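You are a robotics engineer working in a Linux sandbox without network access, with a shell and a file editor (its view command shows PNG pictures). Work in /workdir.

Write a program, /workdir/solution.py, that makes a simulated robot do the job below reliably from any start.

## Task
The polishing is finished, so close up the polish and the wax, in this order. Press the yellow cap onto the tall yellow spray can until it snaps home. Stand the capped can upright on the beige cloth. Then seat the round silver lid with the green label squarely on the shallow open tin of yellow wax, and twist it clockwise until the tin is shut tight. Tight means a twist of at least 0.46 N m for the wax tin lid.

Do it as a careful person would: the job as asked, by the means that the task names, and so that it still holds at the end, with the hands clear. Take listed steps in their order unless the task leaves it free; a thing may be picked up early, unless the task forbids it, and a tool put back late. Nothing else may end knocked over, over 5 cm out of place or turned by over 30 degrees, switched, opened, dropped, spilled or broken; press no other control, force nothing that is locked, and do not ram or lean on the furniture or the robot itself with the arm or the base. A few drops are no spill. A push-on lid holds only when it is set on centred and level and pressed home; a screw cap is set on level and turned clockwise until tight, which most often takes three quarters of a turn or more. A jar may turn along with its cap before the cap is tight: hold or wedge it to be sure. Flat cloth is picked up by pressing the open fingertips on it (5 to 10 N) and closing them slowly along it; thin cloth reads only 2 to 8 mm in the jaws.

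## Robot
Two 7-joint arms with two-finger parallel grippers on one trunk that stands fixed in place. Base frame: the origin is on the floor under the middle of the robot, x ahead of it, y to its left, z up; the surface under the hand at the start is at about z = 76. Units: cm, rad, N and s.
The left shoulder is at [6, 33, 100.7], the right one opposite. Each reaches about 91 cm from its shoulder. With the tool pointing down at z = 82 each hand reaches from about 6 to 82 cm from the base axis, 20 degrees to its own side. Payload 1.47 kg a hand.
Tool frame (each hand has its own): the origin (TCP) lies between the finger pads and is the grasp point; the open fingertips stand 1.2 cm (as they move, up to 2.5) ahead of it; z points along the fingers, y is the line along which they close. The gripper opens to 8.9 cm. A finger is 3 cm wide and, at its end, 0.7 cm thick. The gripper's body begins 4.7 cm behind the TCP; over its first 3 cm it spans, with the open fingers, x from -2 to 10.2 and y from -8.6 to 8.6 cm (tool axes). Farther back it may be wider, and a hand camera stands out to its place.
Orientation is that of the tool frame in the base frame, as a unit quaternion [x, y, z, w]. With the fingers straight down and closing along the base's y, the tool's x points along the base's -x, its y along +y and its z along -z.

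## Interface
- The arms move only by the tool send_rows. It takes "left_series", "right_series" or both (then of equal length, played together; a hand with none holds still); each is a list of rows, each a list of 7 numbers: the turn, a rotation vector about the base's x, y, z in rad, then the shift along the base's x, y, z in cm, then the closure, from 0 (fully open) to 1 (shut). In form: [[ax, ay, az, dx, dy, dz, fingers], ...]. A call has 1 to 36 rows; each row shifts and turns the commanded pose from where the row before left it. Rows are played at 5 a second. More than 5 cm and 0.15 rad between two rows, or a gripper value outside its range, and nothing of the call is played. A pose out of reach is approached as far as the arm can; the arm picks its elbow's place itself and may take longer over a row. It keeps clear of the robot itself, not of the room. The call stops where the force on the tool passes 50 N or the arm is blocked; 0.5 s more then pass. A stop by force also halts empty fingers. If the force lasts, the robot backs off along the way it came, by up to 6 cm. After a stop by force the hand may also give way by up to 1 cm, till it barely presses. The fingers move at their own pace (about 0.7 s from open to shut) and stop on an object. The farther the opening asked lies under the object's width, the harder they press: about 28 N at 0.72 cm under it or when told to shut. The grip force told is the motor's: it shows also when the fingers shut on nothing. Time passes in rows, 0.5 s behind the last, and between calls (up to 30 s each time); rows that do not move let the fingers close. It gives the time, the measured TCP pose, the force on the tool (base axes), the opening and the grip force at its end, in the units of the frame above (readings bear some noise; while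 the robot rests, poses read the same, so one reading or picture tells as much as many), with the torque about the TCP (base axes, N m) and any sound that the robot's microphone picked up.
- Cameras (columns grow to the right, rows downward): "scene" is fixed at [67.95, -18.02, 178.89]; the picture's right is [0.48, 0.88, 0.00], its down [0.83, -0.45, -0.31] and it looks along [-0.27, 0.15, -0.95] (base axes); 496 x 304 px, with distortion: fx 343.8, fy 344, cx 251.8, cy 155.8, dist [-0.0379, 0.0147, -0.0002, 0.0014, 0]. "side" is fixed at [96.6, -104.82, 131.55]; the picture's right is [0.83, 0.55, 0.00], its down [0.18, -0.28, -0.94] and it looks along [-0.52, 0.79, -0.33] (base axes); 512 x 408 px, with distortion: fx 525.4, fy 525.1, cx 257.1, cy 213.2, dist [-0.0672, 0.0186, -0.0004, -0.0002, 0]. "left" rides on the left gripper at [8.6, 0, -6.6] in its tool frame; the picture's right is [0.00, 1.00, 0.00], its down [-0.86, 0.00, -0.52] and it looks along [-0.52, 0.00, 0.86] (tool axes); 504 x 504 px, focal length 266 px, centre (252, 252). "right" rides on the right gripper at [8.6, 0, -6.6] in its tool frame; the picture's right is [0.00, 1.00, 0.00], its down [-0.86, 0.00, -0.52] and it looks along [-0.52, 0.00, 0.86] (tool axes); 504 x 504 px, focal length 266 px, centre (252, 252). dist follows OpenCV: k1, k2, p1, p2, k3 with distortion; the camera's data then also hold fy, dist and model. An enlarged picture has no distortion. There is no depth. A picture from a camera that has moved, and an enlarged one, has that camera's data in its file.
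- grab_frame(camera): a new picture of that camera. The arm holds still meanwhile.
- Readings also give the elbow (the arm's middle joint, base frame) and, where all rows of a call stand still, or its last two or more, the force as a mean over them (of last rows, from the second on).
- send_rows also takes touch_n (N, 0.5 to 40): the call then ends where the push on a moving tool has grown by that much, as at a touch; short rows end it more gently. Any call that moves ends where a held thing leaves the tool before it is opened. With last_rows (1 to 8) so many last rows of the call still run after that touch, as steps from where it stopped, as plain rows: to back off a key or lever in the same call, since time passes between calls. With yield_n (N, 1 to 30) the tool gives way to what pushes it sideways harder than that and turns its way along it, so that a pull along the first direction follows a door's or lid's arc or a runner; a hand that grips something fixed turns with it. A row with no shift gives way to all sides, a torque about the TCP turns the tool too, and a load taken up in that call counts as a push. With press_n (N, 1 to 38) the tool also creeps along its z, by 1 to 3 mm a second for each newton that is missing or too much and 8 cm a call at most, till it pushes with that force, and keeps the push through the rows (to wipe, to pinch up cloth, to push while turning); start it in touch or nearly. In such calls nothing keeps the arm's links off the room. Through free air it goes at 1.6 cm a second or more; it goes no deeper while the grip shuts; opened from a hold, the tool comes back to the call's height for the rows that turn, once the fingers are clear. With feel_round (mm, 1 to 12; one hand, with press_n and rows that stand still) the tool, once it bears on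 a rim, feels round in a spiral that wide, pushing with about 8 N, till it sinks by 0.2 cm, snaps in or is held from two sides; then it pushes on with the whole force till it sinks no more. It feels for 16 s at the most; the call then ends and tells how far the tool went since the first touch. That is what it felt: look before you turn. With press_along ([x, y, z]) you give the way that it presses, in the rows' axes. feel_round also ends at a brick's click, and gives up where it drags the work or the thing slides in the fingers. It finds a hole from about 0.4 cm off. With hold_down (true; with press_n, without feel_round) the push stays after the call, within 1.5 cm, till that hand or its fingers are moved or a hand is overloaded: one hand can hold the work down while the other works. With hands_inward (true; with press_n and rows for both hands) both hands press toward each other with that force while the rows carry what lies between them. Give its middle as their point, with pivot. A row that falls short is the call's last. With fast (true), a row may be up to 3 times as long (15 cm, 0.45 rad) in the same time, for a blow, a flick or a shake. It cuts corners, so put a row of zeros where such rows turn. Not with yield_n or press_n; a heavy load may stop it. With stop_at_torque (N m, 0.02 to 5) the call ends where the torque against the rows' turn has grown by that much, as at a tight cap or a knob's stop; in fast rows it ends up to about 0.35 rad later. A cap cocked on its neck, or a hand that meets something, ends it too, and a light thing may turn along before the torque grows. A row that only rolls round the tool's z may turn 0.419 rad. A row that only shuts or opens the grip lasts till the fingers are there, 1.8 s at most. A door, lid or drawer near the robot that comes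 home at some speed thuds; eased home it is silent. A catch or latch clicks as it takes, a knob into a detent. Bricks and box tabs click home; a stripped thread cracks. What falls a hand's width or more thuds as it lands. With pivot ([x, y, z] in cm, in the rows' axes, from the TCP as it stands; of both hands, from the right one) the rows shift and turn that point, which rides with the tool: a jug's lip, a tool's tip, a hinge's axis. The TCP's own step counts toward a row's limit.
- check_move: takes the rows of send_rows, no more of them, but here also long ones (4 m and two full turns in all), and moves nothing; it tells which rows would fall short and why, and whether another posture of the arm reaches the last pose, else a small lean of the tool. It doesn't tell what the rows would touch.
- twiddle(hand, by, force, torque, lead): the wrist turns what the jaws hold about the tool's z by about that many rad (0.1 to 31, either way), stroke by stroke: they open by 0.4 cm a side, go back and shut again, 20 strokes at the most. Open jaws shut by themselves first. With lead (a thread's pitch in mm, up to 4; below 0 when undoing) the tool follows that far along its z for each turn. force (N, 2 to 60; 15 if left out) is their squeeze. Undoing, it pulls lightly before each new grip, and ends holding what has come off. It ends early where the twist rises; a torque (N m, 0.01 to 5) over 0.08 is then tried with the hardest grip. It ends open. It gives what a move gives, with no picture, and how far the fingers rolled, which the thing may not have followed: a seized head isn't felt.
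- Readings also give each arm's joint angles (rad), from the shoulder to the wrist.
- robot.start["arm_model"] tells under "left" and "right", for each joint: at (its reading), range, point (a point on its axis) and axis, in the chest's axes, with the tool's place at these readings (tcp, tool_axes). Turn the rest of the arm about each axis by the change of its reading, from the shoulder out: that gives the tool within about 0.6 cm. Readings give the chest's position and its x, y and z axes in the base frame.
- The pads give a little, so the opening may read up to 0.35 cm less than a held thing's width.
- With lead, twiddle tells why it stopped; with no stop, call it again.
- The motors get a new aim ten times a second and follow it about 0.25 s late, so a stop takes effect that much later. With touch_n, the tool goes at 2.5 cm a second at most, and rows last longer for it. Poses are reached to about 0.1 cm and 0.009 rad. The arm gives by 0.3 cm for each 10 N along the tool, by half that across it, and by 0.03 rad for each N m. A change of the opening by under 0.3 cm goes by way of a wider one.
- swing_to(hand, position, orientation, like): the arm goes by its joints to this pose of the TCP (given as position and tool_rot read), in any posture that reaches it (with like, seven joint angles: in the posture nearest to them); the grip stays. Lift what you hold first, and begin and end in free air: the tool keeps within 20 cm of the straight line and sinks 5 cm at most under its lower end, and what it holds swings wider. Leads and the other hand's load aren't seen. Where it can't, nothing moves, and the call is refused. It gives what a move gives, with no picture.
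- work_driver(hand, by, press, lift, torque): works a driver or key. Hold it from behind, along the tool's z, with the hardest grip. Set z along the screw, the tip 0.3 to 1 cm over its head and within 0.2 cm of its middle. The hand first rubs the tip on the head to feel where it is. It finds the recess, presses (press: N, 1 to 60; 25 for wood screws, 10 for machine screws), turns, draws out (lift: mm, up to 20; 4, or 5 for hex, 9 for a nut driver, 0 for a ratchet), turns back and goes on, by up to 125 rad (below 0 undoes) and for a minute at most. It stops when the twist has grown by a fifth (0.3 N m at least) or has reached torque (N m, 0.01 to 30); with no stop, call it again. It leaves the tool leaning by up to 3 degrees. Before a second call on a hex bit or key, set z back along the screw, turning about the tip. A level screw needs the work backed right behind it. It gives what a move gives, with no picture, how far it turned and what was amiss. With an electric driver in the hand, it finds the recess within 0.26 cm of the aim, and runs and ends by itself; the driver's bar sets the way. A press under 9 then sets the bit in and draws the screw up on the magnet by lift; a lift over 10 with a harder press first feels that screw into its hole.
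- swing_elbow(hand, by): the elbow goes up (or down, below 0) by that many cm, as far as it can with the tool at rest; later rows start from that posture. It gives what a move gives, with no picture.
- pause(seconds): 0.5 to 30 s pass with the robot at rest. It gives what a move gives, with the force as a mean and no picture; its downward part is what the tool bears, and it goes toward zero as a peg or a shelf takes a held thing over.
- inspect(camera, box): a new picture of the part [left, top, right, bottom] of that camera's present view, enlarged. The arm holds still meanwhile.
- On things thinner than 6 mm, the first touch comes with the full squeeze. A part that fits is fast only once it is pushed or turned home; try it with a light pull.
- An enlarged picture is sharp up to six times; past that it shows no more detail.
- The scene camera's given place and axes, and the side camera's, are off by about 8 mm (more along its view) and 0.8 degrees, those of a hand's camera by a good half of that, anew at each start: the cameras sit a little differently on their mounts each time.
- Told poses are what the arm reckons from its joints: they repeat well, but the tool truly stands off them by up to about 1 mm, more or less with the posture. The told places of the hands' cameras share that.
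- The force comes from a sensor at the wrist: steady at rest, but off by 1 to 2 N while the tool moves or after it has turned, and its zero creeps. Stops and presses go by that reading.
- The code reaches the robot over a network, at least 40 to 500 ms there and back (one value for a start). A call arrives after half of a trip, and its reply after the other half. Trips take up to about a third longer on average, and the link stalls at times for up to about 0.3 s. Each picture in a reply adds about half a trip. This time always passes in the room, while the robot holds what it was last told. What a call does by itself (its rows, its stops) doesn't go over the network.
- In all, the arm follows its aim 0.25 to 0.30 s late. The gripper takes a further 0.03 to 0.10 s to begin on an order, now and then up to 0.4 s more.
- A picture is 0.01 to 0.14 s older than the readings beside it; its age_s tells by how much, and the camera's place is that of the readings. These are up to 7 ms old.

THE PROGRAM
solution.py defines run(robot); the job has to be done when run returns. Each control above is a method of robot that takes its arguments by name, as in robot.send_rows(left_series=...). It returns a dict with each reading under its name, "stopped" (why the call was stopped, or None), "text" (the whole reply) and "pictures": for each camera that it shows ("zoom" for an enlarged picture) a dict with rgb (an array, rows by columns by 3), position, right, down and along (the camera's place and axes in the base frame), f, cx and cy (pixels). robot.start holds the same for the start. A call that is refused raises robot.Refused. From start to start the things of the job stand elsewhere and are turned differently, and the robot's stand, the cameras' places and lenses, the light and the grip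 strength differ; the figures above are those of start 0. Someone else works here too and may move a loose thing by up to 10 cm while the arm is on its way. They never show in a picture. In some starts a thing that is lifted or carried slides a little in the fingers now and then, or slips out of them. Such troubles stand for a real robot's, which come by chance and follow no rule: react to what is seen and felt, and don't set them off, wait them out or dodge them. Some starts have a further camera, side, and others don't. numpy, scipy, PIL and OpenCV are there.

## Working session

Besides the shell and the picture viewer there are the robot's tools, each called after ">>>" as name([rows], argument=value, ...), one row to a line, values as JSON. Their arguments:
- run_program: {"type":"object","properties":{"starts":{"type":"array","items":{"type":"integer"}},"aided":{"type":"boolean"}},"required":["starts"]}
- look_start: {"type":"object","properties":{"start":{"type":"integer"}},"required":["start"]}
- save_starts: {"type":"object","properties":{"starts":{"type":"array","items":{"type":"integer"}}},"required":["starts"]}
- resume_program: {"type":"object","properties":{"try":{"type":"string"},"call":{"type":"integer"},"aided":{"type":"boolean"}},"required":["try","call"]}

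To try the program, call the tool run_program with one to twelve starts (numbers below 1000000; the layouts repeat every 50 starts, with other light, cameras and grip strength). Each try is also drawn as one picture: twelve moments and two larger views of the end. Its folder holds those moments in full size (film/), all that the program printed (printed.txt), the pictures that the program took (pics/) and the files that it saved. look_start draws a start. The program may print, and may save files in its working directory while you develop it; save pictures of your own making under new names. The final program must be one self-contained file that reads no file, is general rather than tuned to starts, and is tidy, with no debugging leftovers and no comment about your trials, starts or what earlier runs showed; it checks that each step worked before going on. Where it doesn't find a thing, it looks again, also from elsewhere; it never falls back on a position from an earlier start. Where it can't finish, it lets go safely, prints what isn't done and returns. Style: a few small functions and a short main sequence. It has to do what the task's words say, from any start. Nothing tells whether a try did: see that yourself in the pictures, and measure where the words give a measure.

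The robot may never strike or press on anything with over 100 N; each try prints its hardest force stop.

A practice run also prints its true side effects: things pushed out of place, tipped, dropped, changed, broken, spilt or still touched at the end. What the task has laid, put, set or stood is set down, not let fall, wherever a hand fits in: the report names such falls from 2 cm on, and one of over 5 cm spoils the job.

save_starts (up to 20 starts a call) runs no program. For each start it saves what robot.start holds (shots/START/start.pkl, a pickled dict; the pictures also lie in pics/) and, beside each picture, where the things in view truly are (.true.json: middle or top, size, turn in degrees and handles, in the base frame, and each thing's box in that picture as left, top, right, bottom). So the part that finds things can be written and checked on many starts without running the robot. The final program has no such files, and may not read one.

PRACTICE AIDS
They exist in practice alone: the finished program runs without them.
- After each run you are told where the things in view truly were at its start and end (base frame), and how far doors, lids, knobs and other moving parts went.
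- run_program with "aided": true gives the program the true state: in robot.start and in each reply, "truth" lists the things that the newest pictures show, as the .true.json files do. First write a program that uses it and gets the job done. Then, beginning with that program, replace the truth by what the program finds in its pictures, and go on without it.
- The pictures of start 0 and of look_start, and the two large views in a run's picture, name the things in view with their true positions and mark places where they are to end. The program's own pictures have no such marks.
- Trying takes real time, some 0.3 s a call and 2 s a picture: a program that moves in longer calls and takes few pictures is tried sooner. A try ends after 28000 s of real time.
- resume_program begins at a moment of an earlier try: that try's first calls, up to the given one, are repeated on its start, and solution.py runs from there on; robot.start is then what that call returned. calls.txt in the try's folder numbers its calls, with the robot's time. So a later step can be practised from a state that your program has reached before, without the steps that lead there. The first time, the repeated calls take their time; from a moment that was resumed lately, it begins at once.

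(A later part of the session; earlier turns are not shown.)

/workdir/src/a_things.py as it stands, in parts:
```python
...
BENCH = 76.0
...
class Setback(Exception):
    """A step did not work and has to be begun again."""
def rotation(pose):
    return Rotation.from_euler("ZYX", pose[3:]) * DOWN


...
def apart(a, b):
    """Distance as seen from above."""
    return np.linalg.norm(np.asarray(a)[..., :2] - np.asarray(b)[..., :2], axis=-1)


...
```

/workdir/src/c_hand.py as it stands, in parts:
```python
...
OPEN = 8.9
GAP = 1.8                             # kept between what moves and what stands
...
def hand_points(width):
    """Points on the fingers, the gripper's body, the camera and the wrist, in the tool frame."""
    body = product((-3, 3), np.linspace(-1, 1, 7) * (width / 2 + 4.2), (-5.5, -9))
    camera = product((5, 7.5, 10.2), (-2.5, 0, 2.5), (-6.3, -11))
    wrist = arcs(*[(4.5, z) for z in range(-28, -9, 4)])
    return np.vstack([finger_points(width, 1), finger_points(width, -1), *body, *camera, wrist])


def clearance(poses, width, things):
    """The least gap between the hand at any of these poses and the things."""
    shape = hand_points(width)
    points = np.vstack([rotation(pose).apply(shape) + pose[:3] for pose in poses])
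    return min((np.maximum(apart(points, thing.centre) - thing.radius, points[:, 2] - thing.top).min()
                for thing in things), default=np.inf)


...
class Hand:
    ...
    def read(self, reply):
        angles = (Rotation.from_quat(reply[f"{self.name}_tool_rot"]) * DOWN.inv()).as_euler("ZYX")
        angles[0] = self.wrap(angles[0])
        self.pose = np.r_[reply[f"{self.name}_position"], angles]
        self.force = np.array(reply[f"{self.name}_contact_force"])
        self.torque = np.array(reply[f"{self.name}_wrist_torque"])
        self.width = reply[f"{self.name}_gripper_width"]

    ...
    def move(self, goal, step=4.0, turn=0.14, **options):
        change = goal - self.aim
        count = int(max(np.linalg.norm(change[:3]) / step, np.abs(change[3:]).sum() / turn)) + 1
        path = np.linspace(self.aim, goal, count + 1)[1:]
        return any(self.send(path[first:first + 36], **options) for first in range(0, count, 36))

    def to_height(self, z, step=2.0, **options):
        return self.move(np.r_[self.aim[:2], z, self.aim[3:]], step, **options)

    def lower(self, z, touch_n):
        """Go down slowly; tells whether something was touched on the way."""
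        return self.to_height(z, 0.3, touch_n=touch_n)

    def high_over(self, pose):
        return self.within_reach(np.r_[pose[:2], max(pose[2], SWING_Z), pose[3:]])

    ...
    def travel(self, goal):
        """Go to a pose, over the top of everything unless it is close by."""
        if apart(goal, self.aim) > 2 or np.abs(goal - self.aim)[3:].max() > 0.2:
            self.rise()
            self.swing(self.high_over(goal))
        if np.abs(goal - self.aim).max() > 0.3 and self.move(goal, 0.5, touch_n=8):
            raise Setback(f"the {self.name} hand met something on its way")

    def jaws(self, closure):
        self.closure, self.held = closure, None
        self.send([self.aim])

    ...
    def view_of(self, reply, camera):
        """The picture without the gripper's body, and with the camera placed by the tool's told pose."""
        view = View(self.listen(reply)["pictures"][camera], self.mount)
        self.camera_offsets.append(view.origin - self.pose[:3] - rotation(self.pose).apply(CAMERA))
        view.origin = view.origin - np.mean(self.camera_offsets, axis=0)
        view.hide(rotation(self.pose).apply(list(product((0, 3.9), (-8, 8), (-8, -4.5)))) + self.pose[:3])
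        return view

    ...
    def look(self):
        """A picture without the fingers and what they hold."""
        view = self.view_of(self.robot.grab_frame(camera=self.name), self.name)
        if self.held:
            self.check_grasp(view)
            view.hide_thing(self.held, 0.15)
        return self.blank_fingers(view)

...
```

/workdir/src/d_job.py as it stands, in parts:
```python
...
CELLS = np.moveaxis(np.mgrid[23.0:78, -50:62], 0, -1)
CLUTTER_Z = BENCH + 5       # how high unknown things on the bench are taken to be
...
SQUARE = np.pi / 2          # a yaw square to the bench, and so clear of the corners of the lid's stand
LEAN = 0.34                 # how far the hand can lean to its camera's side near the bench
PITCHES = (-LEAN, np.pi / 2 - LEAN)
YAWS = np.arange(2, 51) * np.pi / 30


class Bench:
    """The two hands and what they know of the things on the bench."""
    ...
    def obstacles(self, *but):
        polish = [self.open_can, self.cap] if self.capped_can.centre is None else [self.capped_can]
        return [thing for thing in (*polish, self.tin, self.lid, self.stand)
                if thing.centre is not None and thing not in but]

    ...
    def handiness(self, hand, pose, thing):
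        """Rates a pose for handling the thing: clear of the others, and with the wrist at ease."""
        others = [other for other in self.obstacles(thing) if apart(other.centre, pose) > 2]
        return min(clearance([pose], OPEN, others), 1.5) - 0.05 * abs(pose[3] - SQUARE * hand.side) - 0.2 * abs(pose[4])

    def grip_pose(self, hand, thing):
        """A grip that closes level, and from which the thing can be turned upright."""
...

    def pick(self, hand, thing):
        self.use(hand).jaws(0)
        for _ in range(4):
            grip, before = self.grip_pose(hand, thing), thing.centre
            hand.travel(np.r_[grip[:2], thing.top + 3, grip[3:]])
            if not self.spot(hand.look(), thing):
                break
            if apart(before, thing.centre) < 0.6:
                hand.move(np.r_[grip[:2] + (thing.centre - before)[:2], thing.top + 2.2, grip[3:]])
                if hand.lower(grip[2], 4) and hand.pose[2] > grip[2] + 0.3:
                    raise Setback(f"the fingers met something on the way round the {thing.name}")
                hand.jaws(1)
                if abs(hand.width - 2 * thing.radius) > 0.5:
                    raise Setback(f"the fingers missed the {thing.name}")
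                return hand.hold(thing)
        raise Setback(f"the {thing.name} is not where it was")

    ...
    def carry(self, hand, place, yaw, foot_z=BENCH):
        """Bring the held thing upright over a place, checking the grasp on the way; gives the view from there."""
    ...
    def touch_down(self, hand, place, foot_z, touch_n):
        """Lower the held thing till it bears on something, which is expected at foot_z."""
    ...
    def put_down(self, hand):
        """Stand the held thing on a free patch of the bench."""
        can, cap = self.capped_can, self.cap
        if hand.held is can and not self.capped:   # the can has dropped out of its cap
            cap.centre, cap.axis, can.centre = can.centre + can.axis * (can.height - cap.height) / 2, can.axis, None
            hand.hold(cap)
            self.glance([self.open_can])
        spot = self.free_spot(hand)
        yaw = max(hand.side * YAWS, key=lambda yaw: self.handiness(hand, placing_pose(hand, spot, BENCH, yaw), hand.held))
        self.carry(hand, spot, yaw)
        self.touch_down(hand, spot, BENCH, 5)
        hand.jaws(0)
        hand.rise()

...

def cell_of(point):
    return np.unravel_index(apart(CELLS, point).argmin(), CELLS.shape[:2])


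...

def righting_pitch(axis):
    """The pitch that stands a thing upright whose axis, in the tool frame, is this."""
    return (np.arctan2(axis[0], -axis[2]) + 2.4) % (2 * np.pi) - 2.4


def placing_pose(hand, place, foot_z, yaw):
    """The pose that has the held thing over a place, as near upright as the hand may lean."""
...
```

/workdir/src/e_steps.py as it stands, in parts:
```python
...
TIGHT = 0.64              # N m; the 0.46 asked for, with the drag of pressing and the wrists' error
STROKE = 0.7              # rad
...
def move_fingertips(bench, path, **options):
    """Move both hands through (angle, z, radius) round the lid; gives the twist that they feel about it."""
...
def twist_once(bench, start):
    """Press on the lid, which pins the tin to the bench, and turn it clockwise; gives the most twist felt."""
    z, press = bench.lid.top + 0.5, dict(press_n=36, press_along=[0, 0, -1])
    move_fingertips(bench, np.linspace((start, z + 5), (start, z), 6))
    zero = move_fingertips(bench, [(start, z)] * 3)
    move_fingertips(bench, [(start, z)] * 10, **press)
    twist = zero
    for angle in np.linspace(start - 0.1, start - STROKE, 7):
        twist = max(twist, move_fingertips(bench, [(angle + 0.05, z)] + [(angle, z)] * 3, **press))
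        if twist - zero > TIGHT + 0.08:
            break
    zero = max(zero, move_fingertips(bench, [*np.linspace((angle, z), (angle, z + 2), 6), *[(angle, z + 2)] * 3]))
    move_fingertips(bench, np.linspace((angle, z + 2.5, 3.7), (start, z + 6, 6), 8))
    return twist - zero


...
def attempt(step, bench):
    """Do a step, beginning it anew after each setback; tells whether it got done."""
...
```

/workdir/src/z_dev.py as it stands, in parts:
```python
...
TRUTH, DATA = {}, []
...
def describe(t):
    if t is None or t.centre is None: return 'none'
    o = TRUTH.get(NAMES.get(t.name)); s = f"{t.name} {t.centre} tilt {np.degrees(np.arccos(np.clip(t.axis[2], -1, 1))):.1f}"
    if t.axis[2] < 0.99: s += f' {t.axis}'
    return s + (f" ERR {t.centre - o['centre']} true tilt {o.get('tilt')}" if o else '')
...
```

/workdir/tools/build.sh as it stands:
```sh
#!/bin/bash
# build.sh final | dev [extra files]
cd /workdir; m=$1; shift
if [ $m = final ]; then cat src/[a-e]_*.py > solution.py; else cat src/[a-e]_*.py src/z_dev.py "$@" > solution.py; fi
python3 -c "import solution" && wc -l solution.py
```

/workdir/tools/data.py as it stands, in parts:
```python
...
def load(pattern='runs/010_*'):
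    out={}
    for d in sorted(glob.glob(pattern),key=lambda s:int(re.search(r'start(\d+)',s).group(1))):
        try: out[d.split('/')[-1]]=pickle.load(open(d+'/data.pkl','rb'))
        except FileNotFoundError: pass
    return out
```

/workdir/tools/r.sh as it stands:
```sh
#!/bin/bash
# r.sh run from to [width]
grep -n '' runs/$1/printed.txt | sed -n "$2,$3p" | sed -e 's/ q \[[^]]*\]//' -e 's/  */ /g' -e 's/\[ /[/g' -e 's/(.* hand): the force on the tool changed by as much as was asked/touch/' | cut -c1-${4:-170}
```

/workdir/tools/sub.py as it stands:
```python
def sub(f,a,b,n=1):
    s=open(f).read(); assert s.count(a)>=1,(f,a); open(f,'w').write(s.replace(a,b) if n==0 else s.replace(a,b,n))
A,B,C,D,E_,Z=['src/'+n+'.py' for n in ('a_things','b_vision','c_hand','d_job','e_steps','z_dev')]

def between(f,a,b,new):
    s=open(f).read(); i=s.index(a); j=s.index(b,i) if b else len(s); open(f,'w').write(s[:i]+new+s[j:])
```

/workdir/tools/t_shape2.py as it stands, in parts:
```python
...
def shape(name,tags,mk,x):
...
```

View /workdir/view/a.png

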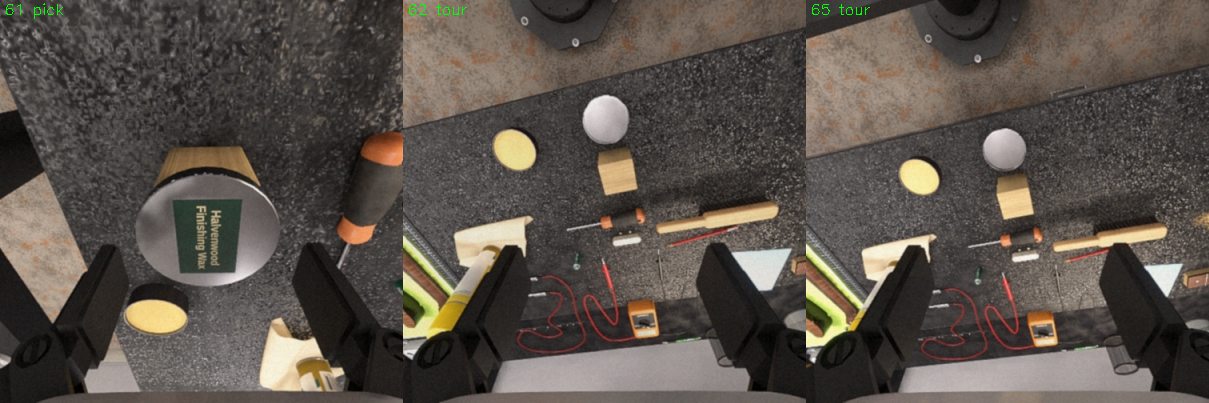

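```bash
cd /workdir && cat > /tmp/p.py <<'E'
import sys; sys.path.insert(0,'tools')
from sub import *
sub(D,'''                hand.move(np.r_[grip[:2] + (thing.centre - before)[:2], thing.top + 2.2, grip[3:]])
                if hand.lower(grip[2], 4) and hand.pose[2] > grip[2] + 0.3:
                    raise Setback(f"the fingers met something on the way round the {thing.name}")
                hand.jaws(1)
''','''                grip[:2] += (thing.centre - before)[:2]
                self.reach_round(hand, thing, grip)
                hand.jaws(1)
''')
sub(D,'''    def pick(self, hand, thing):
''','''    def reach_round(self, hand, thing, grip):
        """Lower the open fingers to a grip. If the thing nearly fills them, one goes first and nudges it."""
        way = [grip]
        if 2 * thing.radius > OPEN - 1:
            way = max(([rocked(grip, side, *stage) for stage in ROCKING] for side in (-1, 1)),
                      key=lambda poses: clearance(poses, OPEN, self.obstacles(thing)))
        hand.move(way[0] + [0, 0, thing.top + 2.2 - grip[2], 0, 0, 0])
        for pose in way:
            if hand.move(pose, 0.3, 0.05, touch_n=4) and hand.pose[2] > pose[2] + 0.3:
                raise Setback(f"the fingers met something on the way round the {thing.name}")

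    def pick(self, hand, thing):
''')
sub(D,'''YAWS = np.arange(2, 51) * np.pi / 30
''','''YAWS = np.arange(2, 51) * np.pi / 30
ROCKING = ((0.25, -0.6), (0.25, 0.2), (0, 0.45))   # roll, shift
''')
sub(D,'''def righting_pitch(axis):''','''def rocked(pose, side, roll, shift):
    """The pose rolled about the pad on this side, which is shifted toward the other one."""
    rolled = pose - [0, 0, 0, 0, 0, side * roll]
    rolled[:3] += side * (rotation(pose).apply([0, OPEN / 2 - shift, 0]) - rotation(rolled).apply([0, OPEN / 2, 0]))
    return rolled


def righting_pitch(axis):''')
sub(D,'''def cell_of(point):
    return np.unravel_index(apart(CELLS, point).argmin(), CELLS.shape[:2])
''','''def cell_of(points):
    index = np.rint(np.asarray(points)[..., :2] - CELLS[0, 0]).astype(int)
    return tuple(np.clip(index, 0, np.array(CELLS.shape[:2]) - 1).T)
''')
sub(D,'''        return min(clearance([pose], OPEN, others), 1.5) - 0.05 * abs(pose[3] - SQUARE * hand.side) - 0.2 * abs(pose[4])
''','''        points = rotation(pose).apply(hand_points(OPEN)) + pose[:3]
        in_clutter = np.mean(~self.known[cell_of(points)] & (points[:, 2] < CLUTTER_Z + GAP))
        strain = 0.05 * abs(pose[3] - SQUARE * hand.side) + 0.2 * abs(pose[4])
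        return min(clearance([pose], OPEN, others), 1.5) - strain - 3 * abs(pose[4]) * in_clutter
''')
sub(D,'''        yaw = max(hand.side * YAWS, key=lambda yaw: self.handiness(hand, placing_pose(hand, spot, BENCH, yaw), hand.held))
        self.carry(hand, spot, yaw)
''','''        pose = max((placing_pose(hand, spot, BENCH, yaw) for yaw in hand.side * YAWS),
                   key=lambda pose: self.handiness(hand, pose, hand.held))
        if pose[4] > 2 * LEAN:   # by way of a swing, or the wrist may hang under the hand
            hand.travel(hand.high_over(pose))
        self.carry(hand, spot, pose[3])
''')
sub(E_,'''    move_fingertips(bench, [(start, z)] * 10, **press)
    twist = zero
    for angle in np.linspace(start - 0.1, start - STROKE, 7):
        twist = max(twist, move_fingertips(bench, [(angle + 0.05, z)] + [(angle, z)] * 3, **press))
        if twist - zero > TIGHT + 0.08:
            break
''','''    twist, angle = zero, start
    with suppress(Setback):   # a stop only ends this stroke
        move_fingertips(bench, [(start, z)] * 10, **press)
        while twist - zero < TIGHT + 0.08 and start - angle < STROKE - 0.05:
            angle -= 0.1
            twist = max(twist, move_fingertips(bench, [(angle + 0.05, z)] + [(angle, z)] * 3, **press))
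''')
E
python3 /tmp/p.py
cat > exp/lidpick.py <<'E'
def experiment(robot):
    bench = Bench(robot); hand, lid = bench.right, bench.lid
    attempt(survey, bench)
    home = lid.centre.copy(); real = Bench.reach_round
    for err in (0, 0.2, -0.2, 0.3, -0.3, 0.1, -0.1, 0.4, -0.4):
        def off(self, hand, thing, grip):
            grip[:3] += rotation(grip).apply([0, err, 0]); real(self, hand, thing, grip)
        Bench.reach_round = off
        try:
            bench.pick(hand, lid); hand.to_height(hand.aim[2] + 2.5); hand.look()
            print('# PICK', err, 'ok', hand.width, describe(lid), TRUTH.get('maple test block', {}).get('centre'))
            bench.touch_down(hand, home, 83, 3); hand.jaws(0); hand.to_height(87, 0.5)
        except Setback as e:
            print('# PICK', err, 'FAIL', e); break
E
bash tools/build.sh dev exp/lidpick.py
```

```text
1134 solution.py
```

>>> run_program(starts=[57,51,53], aided=true)

```text
start 57: the program ran to its end; ended at 77 s after 46 calls; force stops 0; side effects: wax tin/cap is still touched; picture: runs/025_start57/film.png
truly, at the start (base frame, cm): furniture polish can middle [47.5, 41.3, 85.7], turned 20.0 degrees; polishing cloth middle [66.6, -27.0, 76.8], its own corners [[60.5, -14.0, 76.1], [68.4, -29.1, 76.1], [70.8, -39.9, 76.1], [80.4, -25.9, 76.1]], 70% lying open; wax tin middle [43.6, -10.1, 77.1], turned 37.0 degrees; lid middle [46.0, -20.0, 78.6], turned -90.0 degrees; wax tin lid middle [50.0, 8.0, 83.5], turned -90.0 degrees; maple test block middle [50.0, 8.0, 79.5], turned -90.0 degrees
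truly, at the end (base frame, cm): furniture polish can middle [47.5, 41.3, 85.7], turned 20.0 degrees; polishing cloth middle [66.6, -27.0, 76.8], its own corners [[60.5, -14.0, 76.1], [68.4, -29.1, 76.1], [70.8, -39.9, 76.1], [80.4, -25.9, 76.1]], 70% lying open; wax tin middle [43.6, -10.1, 77.1], turned 37.0 degrees; wax tin lid middle [50.5, 7.9, 85.5], turned -91.0 degrees; maple test block middle [50.0, 8.0, 79.5], turned -90.0 degrees; cross screwdriver middle [64.5, 2.0, 77.5], turned -86.0 degrees; spare pickup middle [70.5, 7.0, 76.8], turned -90.0 degrees; penlight battery middle [74.0, -6.5, 78.5], turned -90.0 degrees; bench brush middle [66.8, 26.9, 78.3], turned -90.0 degrees; lid middle [46.0, -20.0, 78.6], turned -90.0 degrees; pencil middle [74.5, 25.5, 76.4], turned -81.0 degrees; black test probe middle [82.5, 14.5, 76.5], turned -90.0 degrees; red test probe middle [82.5, -0.5, 76.5], turned -90.0 degrees; tools drawer middle [66.2, 35.0, 56.6], slid to 0.0 (shut 0.0, open 40.0); guitar end jack plug middle [80.0, -23.0, 76.7], turned 179.0 degrees
truly, parts that move: tools drawer slides from 0 (shut) to 400 (open) mm: 0 at the start, 0 to 0 on the way, 0 at the end

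start 51: the program ran to its end; ended at 78 s after 46 calls; force stops 0; side effects: wax tin/cap is still touched; picture: runs/025_start51/film.png
truly, at the start (base frame, cm): furniture polish can middle [46.3, 43.7, 85.7], turned 28.0 degrees; polishing cloth middle [56.6, -27.0, 76.8], its own corners [[50.5, -14.0, 76.1], [58.4, -29.1, 76.1], [60.8, -39.9, 76.1], [70.4, -25.9, 76.1]], 70% lying open; wax tin middle [31.1, 8.7, 77.1], turned -85.0 degrees; wax tin lid middle [40.0, 8.0, 83.5], turned -90.0 degrees; lid middle [36.0, -20.0, 78.6], turned -90.0 degrees; maple test block middle [40.0, 8.0, 79.5], turned -90.0 degrees
truly, at the end (base frame, cm): furniture polish can middle [46.3, 43.7, 85.7], turned 28.0 degrees; polishing cloth middle [56.6, -27.0, 76.8], its own corners [[50.5, -14.0, 76.1], [58.4, -29.1, 76.1], [60.8, -39.9, 76.1], [70.4, -25.9, 76.1]], 70% lying open; wax tin middle [31.1, 8.7, 77.1], turned -85.0 degrees; wax tin lid middle [40.4, 8.0, 85.6], turned -90.0 degrees; maple test block middle [40.0, 8.0, 79.5], turned -90.0 degrees; cross screwdriver middle [54.5, 2.0, 77.5], turned -86.0 degrees; spare pickup middle [60.5, 7.0, 76.8], turned -90.0 degrees; penlight battery middle [64.0, -6.5, 78.5], turned -90.0 degrees; bench brush middle [56.8, 26.9, 78.3], turned -90.0 degrees; lid middle [36.0, -20.0, 78.6], turned -90.0 degrees; pencil middle [64.5, 25.5, 76.4], turned -81.0 degrees; black test probe middle [72.5, 14.5, 76.5], turned -90.0 degrees; red test probe middle [72.5, -0.5, 76.5], turned -90.0 degrees; guitar end jack plug middle [70.0, -23.0, 76.7], turned 179.0 degrees

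start 53: the program ran to its end; ended at 73 s after 46 calls; force stops 0; side effects: wax tin/cap is still touched; picture: runs/025_start53/film.png
truly, at the start (base frame, cm): furniture polish can middle [46.1, 43.3, 85.7], turned 76.0 degrees; polishing cloth middle [61.6, -22.0, 76.8], its own corners [[55.6, -9.0, 76.1], [63.4, -24.1, 76.1], [65.9, -34.9, 76.1], [75.4, -20.9, 76.1]], 70% lying open; wax tin middle [35.9, 1.3, 77.1], turned -46.0 degrees; lid middle [41.0, -15.0, 78.6], turned -90.0 degrees; wax tin lid middle [45.0, 13.0, 83.5], turned -90.0 degrees; maple test block middle [45.0, 13.0, 79.5], turned -90.0 degrees; cross screwdriver middle [59.5, 7.0, 77.5], turned -86.0 degrees
truly, at the end (base frame, cm): furniture polish can middle [46.1, 43.3, 85.7], turned 76.0 degrees; polishing cloth middle [61.6, -22.0, 76.8], its own corners [[55.6, -9.0, 76.1], [63.4, -24.1, 76.1], [65.9, -34.9, 76.1], [75.4, -20.9, 76.1]], 70% lying open; wax tin middle [35.9, 1.3, 77.1], turned -46.0 degrees; wax tin lid middle [45.5, 13.0, 85.5], turned -90.0 degrees; maple test block middle [45.0, 13.0, 79.5], turned -90.0 degrees; cross screwdriver middle [59.5, 7.0, 77.5], turned -86.0 degrees; spare pickup middle [65.5, 12.0, 76.8], turned -90.0 degrees; penlight battery middle [69.0, -1.5, 78.5], turned -90.0 degrees; bench brush middle [61.8, 31.9, 78.3], turned -90.0 degrees; lid middle [41.0, -15.0, 78.6], turned -90.0 degrees; pencil middle [69.5, 30.5, 76.4], turned -81.0 degrees; black test probe middle [77.5, 19.5, 76.5], turned -90.0 degrees; red test probe middle [77.5, 4.5, 76.5], turned -90.0 degrees; guitar end jack plug middle [75.0, -17.9, 76.7], turned 179.0 degrees
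```

```bash
cd /workdir && grep -v '^\s*$' runs/025_start57/printed.txt | tail -12 | sed -e 's/  */ /g' -e 's/ q \[[^]]*\]//' | cut -c1-190; grep -h -E "PICK|check_grasp" runs/025_start5[13]/printed.txt
```

```text
 r 56.3 [ 49.98 7.93 106.56 -1.57 -0. -0. ] f [-0.3 0.3 -0.7] t [-0.04 -0.02 0.01] w 8.88 0.1
 r 64.2 [50.05 7.94 88.57 -1.57 -0. -0. ] f [0.1 0. 0.4] t [0.01 0.01 0. ] w 8.88 0.1 touch_n=8
 r 65.5 [50.04 7.96 87.04 -1.57 -0. -0. ] f [-0.2 0. -0.1] t [-0.01 -0.04 0. ] w 8.88 0.0 touch_n=8
# spot p15 True [0.57, 0.64] tin lid [50.03 7.93 83.52] tilt 0.0 ERR [ 0.03 -0.07 0.02] true tilt 0
 r 67.2 [49.26 7.91 87.34 -1.57 0. 0.25] f [-0.2 0. 0.1] t [ 0.02 -0.03 0. ] w 8.88 0.0
 r 69.7 [49.24 7.84 84.69 -1.57 0. 0.25] f [0.1 0.1 0.1] t [-0.02 0.02 0. ] w 8.88 0.1 touch_n=4
 r 71.0 [50.02 7.92 84.79 -1.57 0. 0.25] f [-0.4 -0.1 0. ] t [ 0.01 -0.05 0. ] w 8.88 0.1 touch_n=4
 r 73.7 [50.51 7.95 83.57 -1.57 0. 0. ] f [0. 0.1 0.1] t [-0.02 0. 0. ] w 8.88 0.1 touch_n=4
 r 75.4 [50.5 7.95 83.6 -1.57 0. 0. ] f [0.1 0. 0.1] t [0.01 0.01 0. ] w 8.6 24.9
 r 76.5 [50.43 7.87 86.07 -1.57 0. 0. ] f [ 0.3 0.1 -0.5] t [-0.02 0.05 0. ] w 8.6 25.0
# check_grasp p16 0.28 [-0.17 2.84 -0.39] tin lid [51.25 7.71 83.23] tilt 23.2 [ 0. -0.39 0.92] ERR [ 0.75 -0.19 -2.27] true tilt 10
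# PICK 0 FAIL the tin lid slid in the fingers
# check_grasp p16 0.26 [ 1.81  1.51 -0.56] tin lid [40.39  9.92 84.69] tilt 33.9 [ 0.   -0.56  0.83] ERR [-0.01  1.92 -0.91] true tilt 10
# PICK 0 FAIL the tin lid slid in the fingers
# check_grasp p16 0.37 [-0.17  1.4   0.13] tin lid [45.52 12.84 84.74] tilt 7.2 ERR [ 0.02 -0.16 -0.76] true tilt 9
# PICK 0 FAIL the tin lid slid in the fingers
```

```bash
cd /workdir && python3 - <<'E'
import pickle,cv2,numpy as np
ims=[]
for s in (57,51,53):
    D=pickle.load(open(f'runs/025_start{s}/data.pkl','rb')); d=D[16]; print(d['pose'],d['truth']['wax tin lid'], d['pic'].get('age_s')); ims.append(cv2.resize(d['pic']['rgb'][...,::-1].copy(),(420,420)))
cv2.imwrite('view/a.png',np.hstack(ims))
E
grep -h "check_grasp.*tin lid" runs/023_start5[0239]/printed.txt
```

```text
[ 5.04300000e+01  7.87000000e+00  8.60700000e+01 -1.56796747e+00
  2.82884677e-03  4.00120836e-06] {'name': 'wax tin lid', 'centre': [50.5, 7.9, 85.5], 'size': [8.6, 8.6, 1.1], 'yaw': -91.0, 'tilt': 10, 'foot_top_z': [84.2, 86.8]} 0.04
[ 4.03300000e+01  8.10000000e+00  8.61900000e+01 -1.57079633e+00
  2.82885243e-03  0.00000000e+00] {'name': 'wax tin lid', 'centre': [40.4, 8.0, 85.6], 'size': [8.6, 8.6, 1.1], 'yaw': -90.0, 'tilt': 10, 'foot_top_z': [84.3, 86.9]} 0.043
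[ 4.54700000e+01  1.30000000e+01  8.61400000e+01 -1.56797049e+00
  1.42041950e-03 -4.24126816e-03] {'name': 'wax tin lid', 'centre': [45.5, 13.0, 85.5], 'size': [8.6, 8.6, 1.1], 'yaw': -90.0, 'tilt': 9, 'foot_top_z': [84.3, 86.7]} 0.036
# check_grasp p62 0.88 [0.01 0.11 0.  ] tin lid [42.76 -7.68 85.88] tilt 0.3 ERR [-0.04  0.02 -0.12] true tilt 1
# check_grasp p62 0.75 [-0.02  0.19 -0.  ] tin lid [45.59 -8.51 85.78] tilt 0.5 ERR [-0.11 -0.01 -0.02] true tilt 0
# check_grasp p61 0.72 [-0.02  0.04  0.  ] tin lid [35.86  1.3  85.72] tilt 0.1 ERR [ 0.06 -0.    0.02] true tilt 0
# check_grasp p62 0.7 [ 0.01 -0.01  0.  ] tin lid [37.07 -6.86 85.66] tilt 0.1 ERR [ 0.07 -0.06 -0.04] true tilt 1
```

View /workdir/view/a.png

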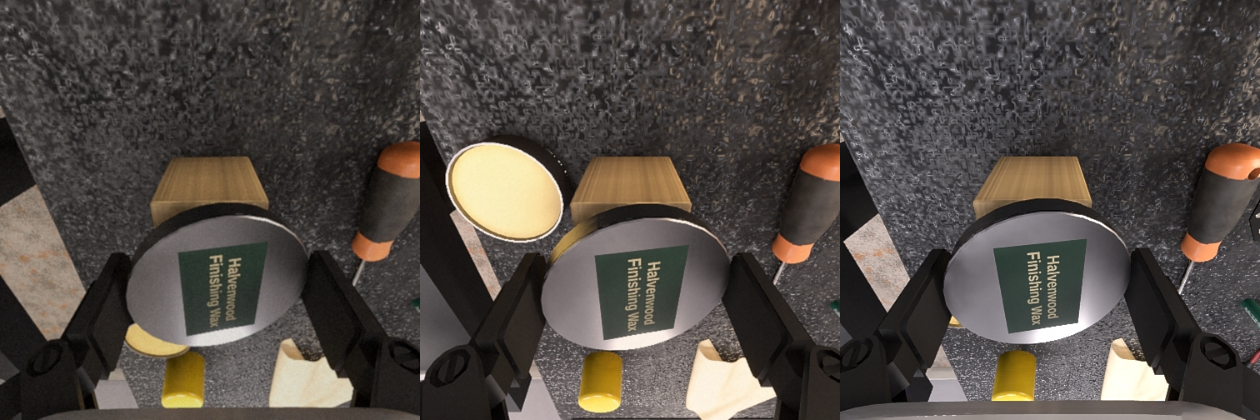

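```bash
cd /workdir && cat > exp/lidpick2.py <<'E'
def experiment(robot):
    bench = Bench(robot); hand, lid = bench.right, bench.lid
    lid.centre = np.array([45, 13, 83.55])
    def tr(tag):
        hand.view_of(robot.grab_frame(camera='right'), 'right'); print('# STAGE', tag, TRUTH['wax tin lid'])
    tr('start')
    grip = bench.grip_pose(hand, lid)
    way = [rocked(grip, -1, *stage) for stage in ROCKING]
    hand.move(way[0] + [0, 0, 2.6, 0, 0, 0])
    for pose in way + [way[-1]]:
        hand.move(pose, 0.3, 0.05, touch_n=4); tr('way')
    hand.jaws(1); tr('shut')
    for _ in range(3):
        hand.to_height(hand.aim[2] + 1); tr('lift')
E
bash tools/build.sh dev exp/lidpick2.py; tail -9 runs/025_start53/calls.txt
```

```text
1134 solution.py
38 62.7 s send_rows
39 62.8 s grab_frame
40 64.0 s send_rows
41 66.5 s send_rows
42 67.7 s send_rows
43 70.3 s send_rows
44 71.8 s send_rows
45 72.8 s send_rows
46 72.9 s grab_frame
```

>>> resume_program(try="025_start53", call=39, aided=true)

```text
start 53: the program ran to its end; ended at 76 s after 18 calls; force stops 0; side effects: wax tin/cap is still touched; picture: runs/026_start53/film.png
truly, at the start (base frame, cm): furniture polish can middle [46.1, 43.3, 85.7], turned 76.0 degrees; polishing cloth middle [61.6, -22.0, 76.8], its own corners [[55.6, -9.0, 76.1], [63.4, -24.1, 76.1], [65.9, -34.9, 76.1], [75.4, -20.9, 76.1]], 70% lying open; wax tin middle [35.9, 1.3, 77.1], turned -46.0 degrees; lid middle [41.0, -15.0, 78.6], turned -90.0 degrees; wax tin lid middle [45.0, 13.0, 83.5], turned -90.0 degrees; maple test block middle [45.0, 13.0, 79.5], turned -90.0 degrees; cross screwdriver middle [59.5, 7.0, 77.5], turned -86.0 degrees
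truly, at the end (base frame, cm): furniture polish can middle [46.1, 43.3, 85.7], turned 76.0 degrees; polishing cloth middle [61.6, -22.0, 76.8], its own corners [[55.6, -9.0, 76.1], [63.4, -24.1, 76.1], [65.9, -34.9, 76.1], [75.4, -20.9, 76.1]], 70% lying open; wax tin middle [35.9, 1.3, 77.1], turned -46.0 degrees; wax tin lid middle [45.5, 13.1, 86.0], turned -91.0 degrees; maple test block middle [45.0, 13.0, 79.5], turned -90.0 degrees; cross screwdriver middle [59.5, 7.0, 77.5], turned -86.0 degrees; spare pickup middle [65.5, 12.0, 76.8], turned -90.0 degrees; penlight battery middle [69.0, -1.5, 78.5], turned -90.0 degrees; bench brush middle [61.8, 31.9, 78.3], turned -90.0 degrees; lid middle [41.0, -15.0, 78.6], turned -90.0 degrees; pencil middle [69.5, 30.5, 76.4], turned -81.0 degrees; black test probe middle [77.5, 19.5, 76.5], turned -90.0 degrees; red test probe middle [77.5, 4.5, 76.5], turned -90.0 degrees; guitar end jack plug middle [75.0, -17.9, 76.7], turned 179.0 degrees
```

```bash
cd /workdir && grep -v '^\s*$' runs/026_start53/printed.txt | sed -e 's/  */ /g' -e 's/ q \[[^]]*\]//' | cut -c1-190
```

```text
# STAGE start {'name': 'wax tin lid', 'centre': [45.0, 13.0, 83.5], 'size': [8.6, 8.6, 1.1], 'yaw': -90.0, 'tilt': 0, 'foot_top_z': [83.0, 84.1]}
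 r 64.8 [44.3 13. 87.34 -1.57 0. 0.25] f [-0.1 -0.2 -0.3] t [ 0.01 -0.02 0. ] w 8.88 0.1
 r 67.2 [44.32 13.02 84.79 -1.57 0. 0.25] f [0.1 0.1 0.2] t [ 0. 0.01 -0.01] w 8.88 0.1 touch_n=4
# STAGE way {'name': 'wax tin lid', 'centre': [45.0, 13.0, 83.5], 'size': [8.6, 8.6, 1.1], 'yaw': -90.0, 'tilt': 0, 'foot_top_z': [83.0, 84.1]}
 r 68.6 [45.15 13. 84.78 -1.57 0. 0.25] f [0.1 0.1 0. ] t [-0.02 0.01 -0.01] w 8.88 0.0 touch_n=4
# STAGE way {'name': 'wax tin lid', 'centre': [45.4, 13.0, 83.1], 'size': [8.6, 8.6, 1.1], 'yaw': -91.0, 'tilt': 10, 'foot_top_z': [81.8, 84.4]}
 r 70.7 [45.44 13.01 83.71 -1.57 0. -0. ] f [0.1 0. 0.4] t [0. 0.01 0. ] w 8.88 0.0 touch_n=4
# STAGE way {'name': 'wax tin lid', 'centre': [45.4, 13.0, 83.1], 'size': [8.6, 8.6, 1.1], 'yaw': -91.0, 'tilt': 10, 'foot_top_z': [81.8, 84.4]}
 r 71.7 [45.44 13. 83.73 -1.57 0.01 -0. ] f [-0.1 0.1 -0.2] t [-0.01 -0.01 0. ] w 8.88 0.0 touch_n=4
# STAGE way {'name': 'wax tin lid', 'centre': [45.4, 13.0, 83.1], 'size': [8.6, 8.6, 1.1], 'yaw': -91.0, 'tilt': 10, 'foot_top_z': [81.8, 84.4]}
 r 73.4 [45.47 13.01 83.76 -1.57 0. -0. ] f [0.2 0.3 1.7] t [-0.01 -0.02 -0.01] w 8.6 23.7
# STAGE shut {'name': 'wax tin lid', 'centre': [45.5, 13.1, 83.1], 'size': [8.6, 8.6, 1.1], 'yaw': -91.0, 'tilt': 10, 'foot_top_z': [81.8, 84.4]}
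 r 74.3 [45.5 12.99 84.64 -1.57 0. -0. ] f [ 0. -0.1 -0.3] t [0.02 0. 0. ] w 8.6 23.6
# STAGE lift {'name': 'wax tin lid', 'centre': [45.5, 13.0, 84.0], 'size': [8.6, 8.6, 1.1], 'yaw': -91.0, 'tilt': 10, 'foot_top_z': [82.7, 85.3]}
 r 75.3 [45.46 12.94 85.69 -1.57 0. -0. ] f [ 0. 0. -0.2] t [0.01 0. 0. ] w 8.6 23.9
# STAGE lift {'name': 'wax tin lid', 'centre': [45.5, 13.0, 85.0], 'size': [8.6, 8.6, 1.1], 'yaw': -91.0, 'tilt': 10, 'foot_top_z': [83.7, 86.3]}
 r 76.3 [45.47 12.96 86.75 -1.57 0.01 -0. ] f [ 0.1 0.1 -0.3] t [0. 0.01 0.01] w 8.6 23.9
# STAGE lift {'name': 'wax tin lid', 'centre': [45.5, 13.0, 86.1], 'size': [8.6, 8.6, 1.1], 'yaw': -91.0, 'tilt': 10, 'foot_top_z': [84.8, 87.4]}
```

```bash
cd /workdir && cat > exp/lidpick2.py <<'E'
def experiment(robot):
    bench = Bench(robot); hand, lid = bench.right, bench.lid
    home = np.array([45, 13, 83.55]); lid.centre = home
    def tr():
        hand.view_of(robot.grab_frame(camera='right'), 'right'); DATA.clear(); t = TRUTH['wax tin lid']; return np.array(t['centre']), t['tilt']
    grip0 = bench.grip_pose(hand, lid)
    for err in (0, 0.15, -0.15, 0.22, -0.22, 0.3, -0.3, 0.37, -0.37):
      for kind in ('side', 'rock'):
        c0, t0 = tr()
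        grip = grip0.copy(); grip[:2] = c0[:2] + (err, 0)
        if kind == 'side': way = [grip + np.r_[rotation(grip).apply([3.5, 0, 0]), 0, 0, 0], grip]
        else: way = [rocked(grip, -1, 0.1, -0.5) + [0, 0, 0.35, 0, 0, 0], rocked(grip, -1, 0.1, 0.0) + [0, 0, 0.35, 0, 0, 0], rocked(grip, -1, 0, 0.12)]
        hand.move(way[0] + [0, 0, 2.6, 0, 0, 0])
        stops = [hand.move(pose, 0.3, 0.05, touch_n=4) for pose in way]
        c1, t1 = tr(); e = hand.pose[0] - c0[0]
        hand.jaws(1); hand.to_height(hand.aim[2] + 2); c2, t2 = tr()
        print('# PICK', kind, err, 'start', c0 - home, t0, 'e', round(e, 2), 'down', c1 - c0, t1, 'held', c2 - hand.pose[:3], t2, hand.width, any(stops))
        hand.move(hand.aim + np.r_[(home - c2)[:2], 0, 0, 0, 0]); hand.lower(82.5, 3 if t2 < 3 else 20); hand.jaws(0)
        hand.to_height(86.5, 0.3)
E
bash tools/build.sh dev exp/lidpick2.py
```

```text
1139 solution.py
```

>>> resume_program(try="025_start53", call=39, aided=true)

```text
start 53: the program ran to its end; ended at 342 s after 225 calls; force stops 0; side effects: none; picture: runs/027_start53/film.png
truly, at the start (base frame, cm): furniture polish can middle [46.1, 43.3, 85.7], turned 76.0 degrees; polishing cloth middle [61.6, -22.0, 76.8], its own corners [[55.6, -9.0, 76.1], [63.4, -24.1, 76.1], [65.9, -34.9, 76.1], [75.4, -20.9, 76.1]], 70% lying open; wax tin middle [35.9, 1.3, 77.1], turned -46.0 degrees; lid middle [41.0, -15.0, 78.6], turned -90.0 degrees; wax tin lid middle [45.0, 13.0, 83.5], turned -90.0 degrees; maple test block middle [45.0, 13.0, 79.5], turned -90.0 degrees; cross screwdriver middle [59.5, 7.0, 77.5], turned -86.0 degrees
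truly, at the end (base frame, cm): furniture polish can middle [46.1, 43.3, 85.7], turned 76.0 degrees; polishing cloth middle [61.6, -22.0, 76.8], its own corners [[55.6, -9.0, 76.1], [63.4, -24.1, 76.1], [65.9, -34.9, 76.1], [75.4, -20.9, 76.1]], 70% lying open; wax tin middle [35.9, 1.3, 77.1], turned -46.0 degrees; maple test block middle [43.2, 13.1, 79.5], turned -88.0 degrees; wax tin lid middle [52.6, 13.7, 76.5], turned -72.0 degrees; cross screwdriver middle [59.5, 7.0, 77.5], turned -86.0 degrees; spare pickup middle [65.5, 12.0, 76.8], turned -90.0 degrees; lid middle [41.0, -15.0, 78.6], turned -90.0 degrees; penlight battery middle [69.0, -1.5, 78.5], turned -90.0 degrees; bench brush middle [61.8, 31.9, 78.3], turned -90.0 degrees; pencil middle [69.5, 30.5, 76.4], turned -81.0 degrees; black test probe middle [77.5, 19.5, 76.5], turned -90.0 degrees; red test probe middle [77.5, 4.5, 76.5], turned -90.0 degrees; guitar end jack plug middle [75.0, -17.9, 76.7], turned 179.0 degrees
```

```bash
cd /workdir && grep -A8 -E 'PICK|CRASH' runs/027_start53/printed.txt | grep -v '^   r' | grep -v '^--' | sed -e 's/  */ /g' | cut -c1-190
```

```text
# PICK side 0 start [ 0. 0. -0.05] 0 e 0.09 down [0. 0. 0.] 0 held [ 0. 0.06 -0.09] 1 8.55 False
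# PICK rock 0 start [ 0. 0. -0.05] 0 e 0.12 down [ 1.2 0.1 -0.2] 23 held [ 2.34 -0.11 -3.73] 38 2.88 False
# PICK side 0.15 start [ 7.6 0.7 -7.05] 180 e 0.2 down [0. 0. 0.] 180 held [-0.24 0.01 -9.16] 180 0.0 False
# PICK rock 0.15 start [ 7.6 0.7 -7.05] 180 e 0.3 down [0. 0. 0.] 180 held [-0.31 -0.03 -9.19] 180 0.0 False
# PICK side -0.15 start [ 7.6 0.7 -7.05] 180 e -0.17 down [0. 0. 0.] 180 held [ 0.13 -0.08 -9.25] 180 0.0 False
# PICK rock -0.15 start [ 7.6 0.7 -7.05] 180 e 0.05 down [0. 0. 0.] 180 held [ 0.11 0.09 -9.2 ] 180 0.0 False
# PICK side 0.22 start [ 7.6 0.7 -7.05] 180 e 0.06 down [0. 0. 0.] 180 held [-0.06 -0.01 -9.14] 180 0.0 False
# PICK rock 0.22 start [ 7.6 0.7 -7.05] 180 e 0.25 down [0. 0. 0.] 180 held [-0.19 0. -9.27] 180 0.0 False
# PICK side -0.22 start [ 7.6 0.7 -7.05] 180 e -0.27 down [0. 0. 0.] 180 held [ 0.19 -0.04 -9.29] 180 0.0 False
# PICK rock -0.22 start [ 7.6 0.7 -7.05] 180 e -0.2 down [0. 0. 0.] 180 held [ 0.2 0.08 -9.21] 180 0.0 False
# PICK side 0.3 start [ 7.6 0.7 -7.05] 180 e 0.24 down [0. 0. 0.] 180 held [-0.19 -0.06 -9.25] 180 0.0 False
# PICK rock 0.3 start [ 7.6 0.7 -7.05] 180 e 0.25 down [0. 0. 0.] 180 held [-0.29 0.02 -9.22] 180 0.0 False
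# PICK side -0.3 start [ 7.6 0.7 -7.05] 180 e -0.15 down [0. 0. 0.] 180 held [ 0.23 0. -9.28] 180 0.0 False
# PICK rock -0.3 start [ 7.6 0.7 -7.05] 180 e -0.26 down [0. 0. 0.] 180 held [ 0.28 0.05 -9.24] 180 0.0 False
# PICK side 0.37 start [ 7.6 0.7 -7.05] 180 e 0.31 down [0. 0. 0.] 180 held [-0.28 -0.06 -9.26] 180 0.0 False
# PICK rock 0.37 start [ 7.6 0.7 -7.05] 180 e 0.52 down [0. 0. 0.] 180 held [-0.54 -0.06 -9.28] 180 0.0 False
# PICK side -0.37 start [ 7.6 0.7 -7.05] 180 e -0.35 down [0. 0. 0.] 180 held [ 0.43 -0.04 -9.23] 180 0.0 False
# PICK rock -0.37 start [ 7.6 0.7 -7.05] 180 e -0.24 down [0. 0. 0.] 180 held [ 0.26 -0.06 -9.19] 180 0.0 False
 
```

```bash
cd /workdir && bash tools/r.sh 027_start53 1 20 200; echo; for f in runs/02[1-3]*/printed.txt runs/019*/printed.txt; do grep -B2 -A1 -E "^   r .* 83\.[4-9][0-9]? +-1\.5.* w 8\.[5-7][0-9]? 2" $f | head -3 | sed -e 's/  */ /g' -e 's/\[ /[/g' -e 's/ q \[[^]]*\]//' | awk '{printf "%s %s %s w", $3,$4,$5; for(i=1;i<=NF;i++) if($i=="w") printf " %s | ", $(i+1)}'; echo; done | grep -v '^$'
```

```text
1: r 64.6 [45.11 16.46 86.33 -1.57 0. -0. ] f [-0.1 -0.1 -0.1] t [0.01 -0.02 -0.01] w 8.88 0.1
2: r 67.0 [45.08 16.46 83.7 -1.57 0. -0. ] f [0.1 0. -0.1] t [0.01 0.03 0. ] w 8.88 0.1 touch_n=4
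3: r 70.0 [45.09 12.99 83.71 -1.57 0. -0. ] f [0. 0. 0.1] t [0. -0.01 -0.01] w 8.88 0.1 touch_n=4
4: r 71.7 [45.09 12.99 83.71 -1.57 0. -0. ] f [-0.2 0. 0. ] t [0. -0.03 -0.01] w 8.55 23.9
5: r 72.8 [45.1 12.94 85.69 -1.57 0. -0. ] f [0. 0. -0.1] t [-0.01 0.01 0. ] w 8.55 23.0
6:# PICK side 0 start [0. 0. -0.05] 0 e 0.09 down [0. 0. 0.] 0 held [0. 0.06 -0.09] 1 8.55 False
7: r 73.7 [44.99 12.95 85.7 -1.57 0. -0. ] f [-0.1 0.1 -0.1] t [-0.02 -0.02 -0.01] w 8.55 23.3
8: r 76.1 [44.99 12.95 83.69 -1.57 0. -0. ] f [0.3 0. 0.4] t [0. 0.02 0. ] w 8.55 23.6 touch_n=3 stopped in row 9 touch
9: r 77.5 [44.99 12.95 83.69 -1.57 0. -0. ] f [0.3 0. 0.1] t [-0.01 0.04 0. ] w 8.88 0.0
10: r 80.1 [45.04 12.95 86.5 -1.57 0. -0. ] f [0.1 -0.1 -0.2] t [0.01 0.01 -0.01] w 8.88 0.0
11: r 81.2 [44.38 13.07 87.17 -1.56 -0. 0.1 ] f [-0.1 0.2 0.1] t [-0.02 0. -0.01] w 8.88 0.1
12: r 83.6 [44.51 13.06 84.52 -1.56 -0. 0.1 ] f [0.5 -0.4 0.8] t [0.04 -0.01 -0.01] w 8.88 0.0 touch_n=4
13: r 84.6 [45. 13. 84.51 -1.56 -0. 0.1 ] f [0.1 0.1 0.1] t [-0.03 0. 0. ] w 8.88 0.0 touch_n=4
14: r 85.8 [45.12 13.05 83.73 -1.57 0. 0. ] f [0. 0. 0.] t [0.01 0.01 0. ] w 8.88 0.0 touch_n=4
15: r 91.6 [45.3 13.03 83.99 -1.57 -0. 0.01] f [0.1 -2.7 4.4] t [-0.04 -0.19 -0.08] w 6.72 24.0
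16: r 93.2 [45.56 13.21 86.93 -1.57 0.01 0.02] f [2.2 -1.3 13.6] t [-0.04 -0.39 -0.14] w 2.88 24.0
17:# PICK rock 0 start [0. 0. -0.05] 0 e 0.12 down [1.2 0.1 -0.2] 23 held [2.34 -0.11 -3.73] 38 2.88 False
18: r 94.1 [42.66 13.27 87.18 -1.57 0.01 0.04] f [1.5 -0.8 17. ] t [-0.49 -0.69 0. ] w 2.2 23.1
19: r 95.5 [42.24 13.28 86.6 -1.57 0.01 0.01] f [-0.2 0.1 0.8] t [0. 0.04 -0.01] w 0.0 17.5 touch_n=20 stopped in row 4 touch
20: r 96.9 [42.34 13.24 86.53 -1.57 0.01 0.01] f [0.1 -0.1 0. ] t [0.01 0.02 0. ] w 8.88 0.0

[45.01 7.92 86.31 w 8.88 | [45. 7.93 83.67 w 8.88 | [44.98 7.94 83.7 w 8.55 | 
[45.01 7.98 86.18 w 8.88 | [45.01 8.01 83.54 w 8.88 | [45.02 8.01 83.64 w 8.56 | 
[49.94 12.95 86.23 w 8.88 | [49.95 12.92 83.57 w 8.88 | [49.93 12.95 83.62 w 8.56 | 
[39.99 7.97 86.18 w 8.89 | [40.06 8.02 83.52 w 8.89 | [40.05 8.01 83.53 w 8.57 | 
[45.04 13.02 86.25 w 8.87 | [45.01 12.97 83.61 w 8.87 | [45.02 12.97 83.64 w 8.56 | 
[45.03 7.99 86.31 w 8.87 | [45.08 8.01 83.65 w 8.87 | [45.08 8.01 83.69 w 8.57 | 
[50.09 12.88 86.15 w 8.9 | [50.13 12.88 83.6 w 8.9 | [50.12 12.87 83.63 w 8.58 | 
[45. 7.97 86.34 w 8.88 | [45. 7.93 83.67 w 8.88 | [45. 7.94 83.7 w 8.55 | 
[40.01 2.97 86.22 w 8.88 | [40.03 3.06 83.64 w 8.88 | [40.04 2.95 83.62 w 8.57 | 
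[45.01 7.95 86.17 w 8.88 | [45.03 7.99 83.58 w 8.88 | [45.03 8. 83.58 w 8.55 | 
[45. 7.99 86.25 w 8.88 | [44.97 7.96 83.59 w 8.88 | [44.97 7.97 83.64 w 8.56 | 
[45.11 13.01 86.23 w 8.88 | [45.11 12.99 83.6 w 8.88 | [45.12 13.02 83.7 w 8.59 | 
[50.16 7.85 86.39 w 8.89 | [50.15 7.86 83.75 w 8.89 | [50.16 7.87 83.79 w 8.61 | 
[44.9 3.05 86.17 w 8.88 | [44.9 3.12 83.55 w 8.88 | [44.9 3.12 83.59 w 8.55 | 
[40.15 3.22 86.23 w 8.88 | [40.16 3.2 83.53 w 8.88 | [40.15 3.19 83.56 w 8.56 | 
[40.02 2.89 86.2 w 8.88 | [40.07 2.94 83.64 w 8.88 | [40.05 2.92 83.65 w 8.57 | 
[50.15 8. 86.25 w 8.88 | [50.09 7.96 83.59 w 8.88 | [50.08 7.95 83.61 w 8.55 | 
[40.14 3.22 86.33 w 8.88 | [40.14 3.23 83.61 w 8.88 | [40.14 3.23 83.65 w 8.56 | 
[49.9 3.06 86.29 w 8.88 | [49.97 3.06 83.6 w 8.88 | [49.95 3.05 83.63 w 8.56 | 
[44.96 3.09 86.23 w 8.88 | [44.97 3.01 83.58 w 8.88 | [44.98 3.01 83.61 w 8.55 | 
[39.95 8.11 86.15 w 8.88 | [39.98 8.1 83.51 w 8.88 | [39.97 8.11 83.55 w 8.55 | 
[39.92 7.92 86.35 w 8.88 | [39.89 7.97 83.72 w 8.88 | [39.89 7.97 83.75 w 8.6 | 
[44.96 12.98 86.25 w 8.83 | [44.96 13. 83.64 w 8.83 | [44.95 12.98 83.6 w 8.55 | 
[50.03 12.99 86.28 w 8.89 | [50.09 12.93 83.61 w 8.89 | [50.1 13.04 83.69 w 8.57 | 
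[45.03 8.11 86.39 w 8.83 | [45.02 8.07 83.59 w 8.83 | [45.03 8.08 83.67 w 8.61 | 
[40.06 12.98 86.35 w 8.89 | [39.95 12.97 83.74 w 8.89 | [39.96 12.97 83.79 w 8.6 | 
[39.95 7.98 86.21 w 8.88 | [39.94 7.94 83.58 w 8.88 | [39.94 7.94 83.6 w 8.57 | 
[45.08 7.93 86.3 w 8.83 | [45.05 7.89 83.51 w 8.83 | [45.05 7.9 83.56 w 8.56 | 
[44.93 13.02 86.28 w 8.88 | [44.92 13.01 83.63 w 8.88 | [44.99 13.01 83.69 w 8.57 | 
[39.88 3. 86.21 w 8.88 | [39.91 3.02 83.59 w 8.88 | [39.94 3.07 83.67 w 8.55 | 
[39.85 7.98 86.22 w 8.87 | [39.89 7.95 83.57 w 8.87 | [39.88 7.94 83.6 w 8.56 | 
[39.98 3.14 86.41 w 8.88 | [39.99 3.1 83.77 w 8.88 | [40. 3.11 83.81 w 8.6 | 
[50.06 3. 86.38 w 8.89 | [50.05 2.98 83.72 w 8.89 | [50.08 2.98 83.78 w 8.6 | 
[44.97 7.99 86.26 w 8.88 | [44.99 8.03 83.56 w 8.88 | [45. 8.03 83.62 w 8.56 | 
```

```bash
cd /workdir && python3 - <<'E'
s=open('exp/lidpick2.py').read()
s=s.replace('[0, 0, 0.35, 0, 0, 0]','[0, 0, 1.1, 0, 0, 0]')
s=s.replace("        hand.jaws(1); hand.to","        if t1 > 12: return print('# PICK', kind, err, 'LOST', e, c1 - c0, t1)\n        hand.jaws(1); hand.to")
s=s.replace("        grip = grip0.copy()","        if t0 > 3: return print('# PICK tipped')\n        grip = grip0.copy()")
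open('exp/lidpick2.py','w').write(s)
E
bash tools/build.sh dev exp/lidpick2.py
```

```text
1141 solution.py
```

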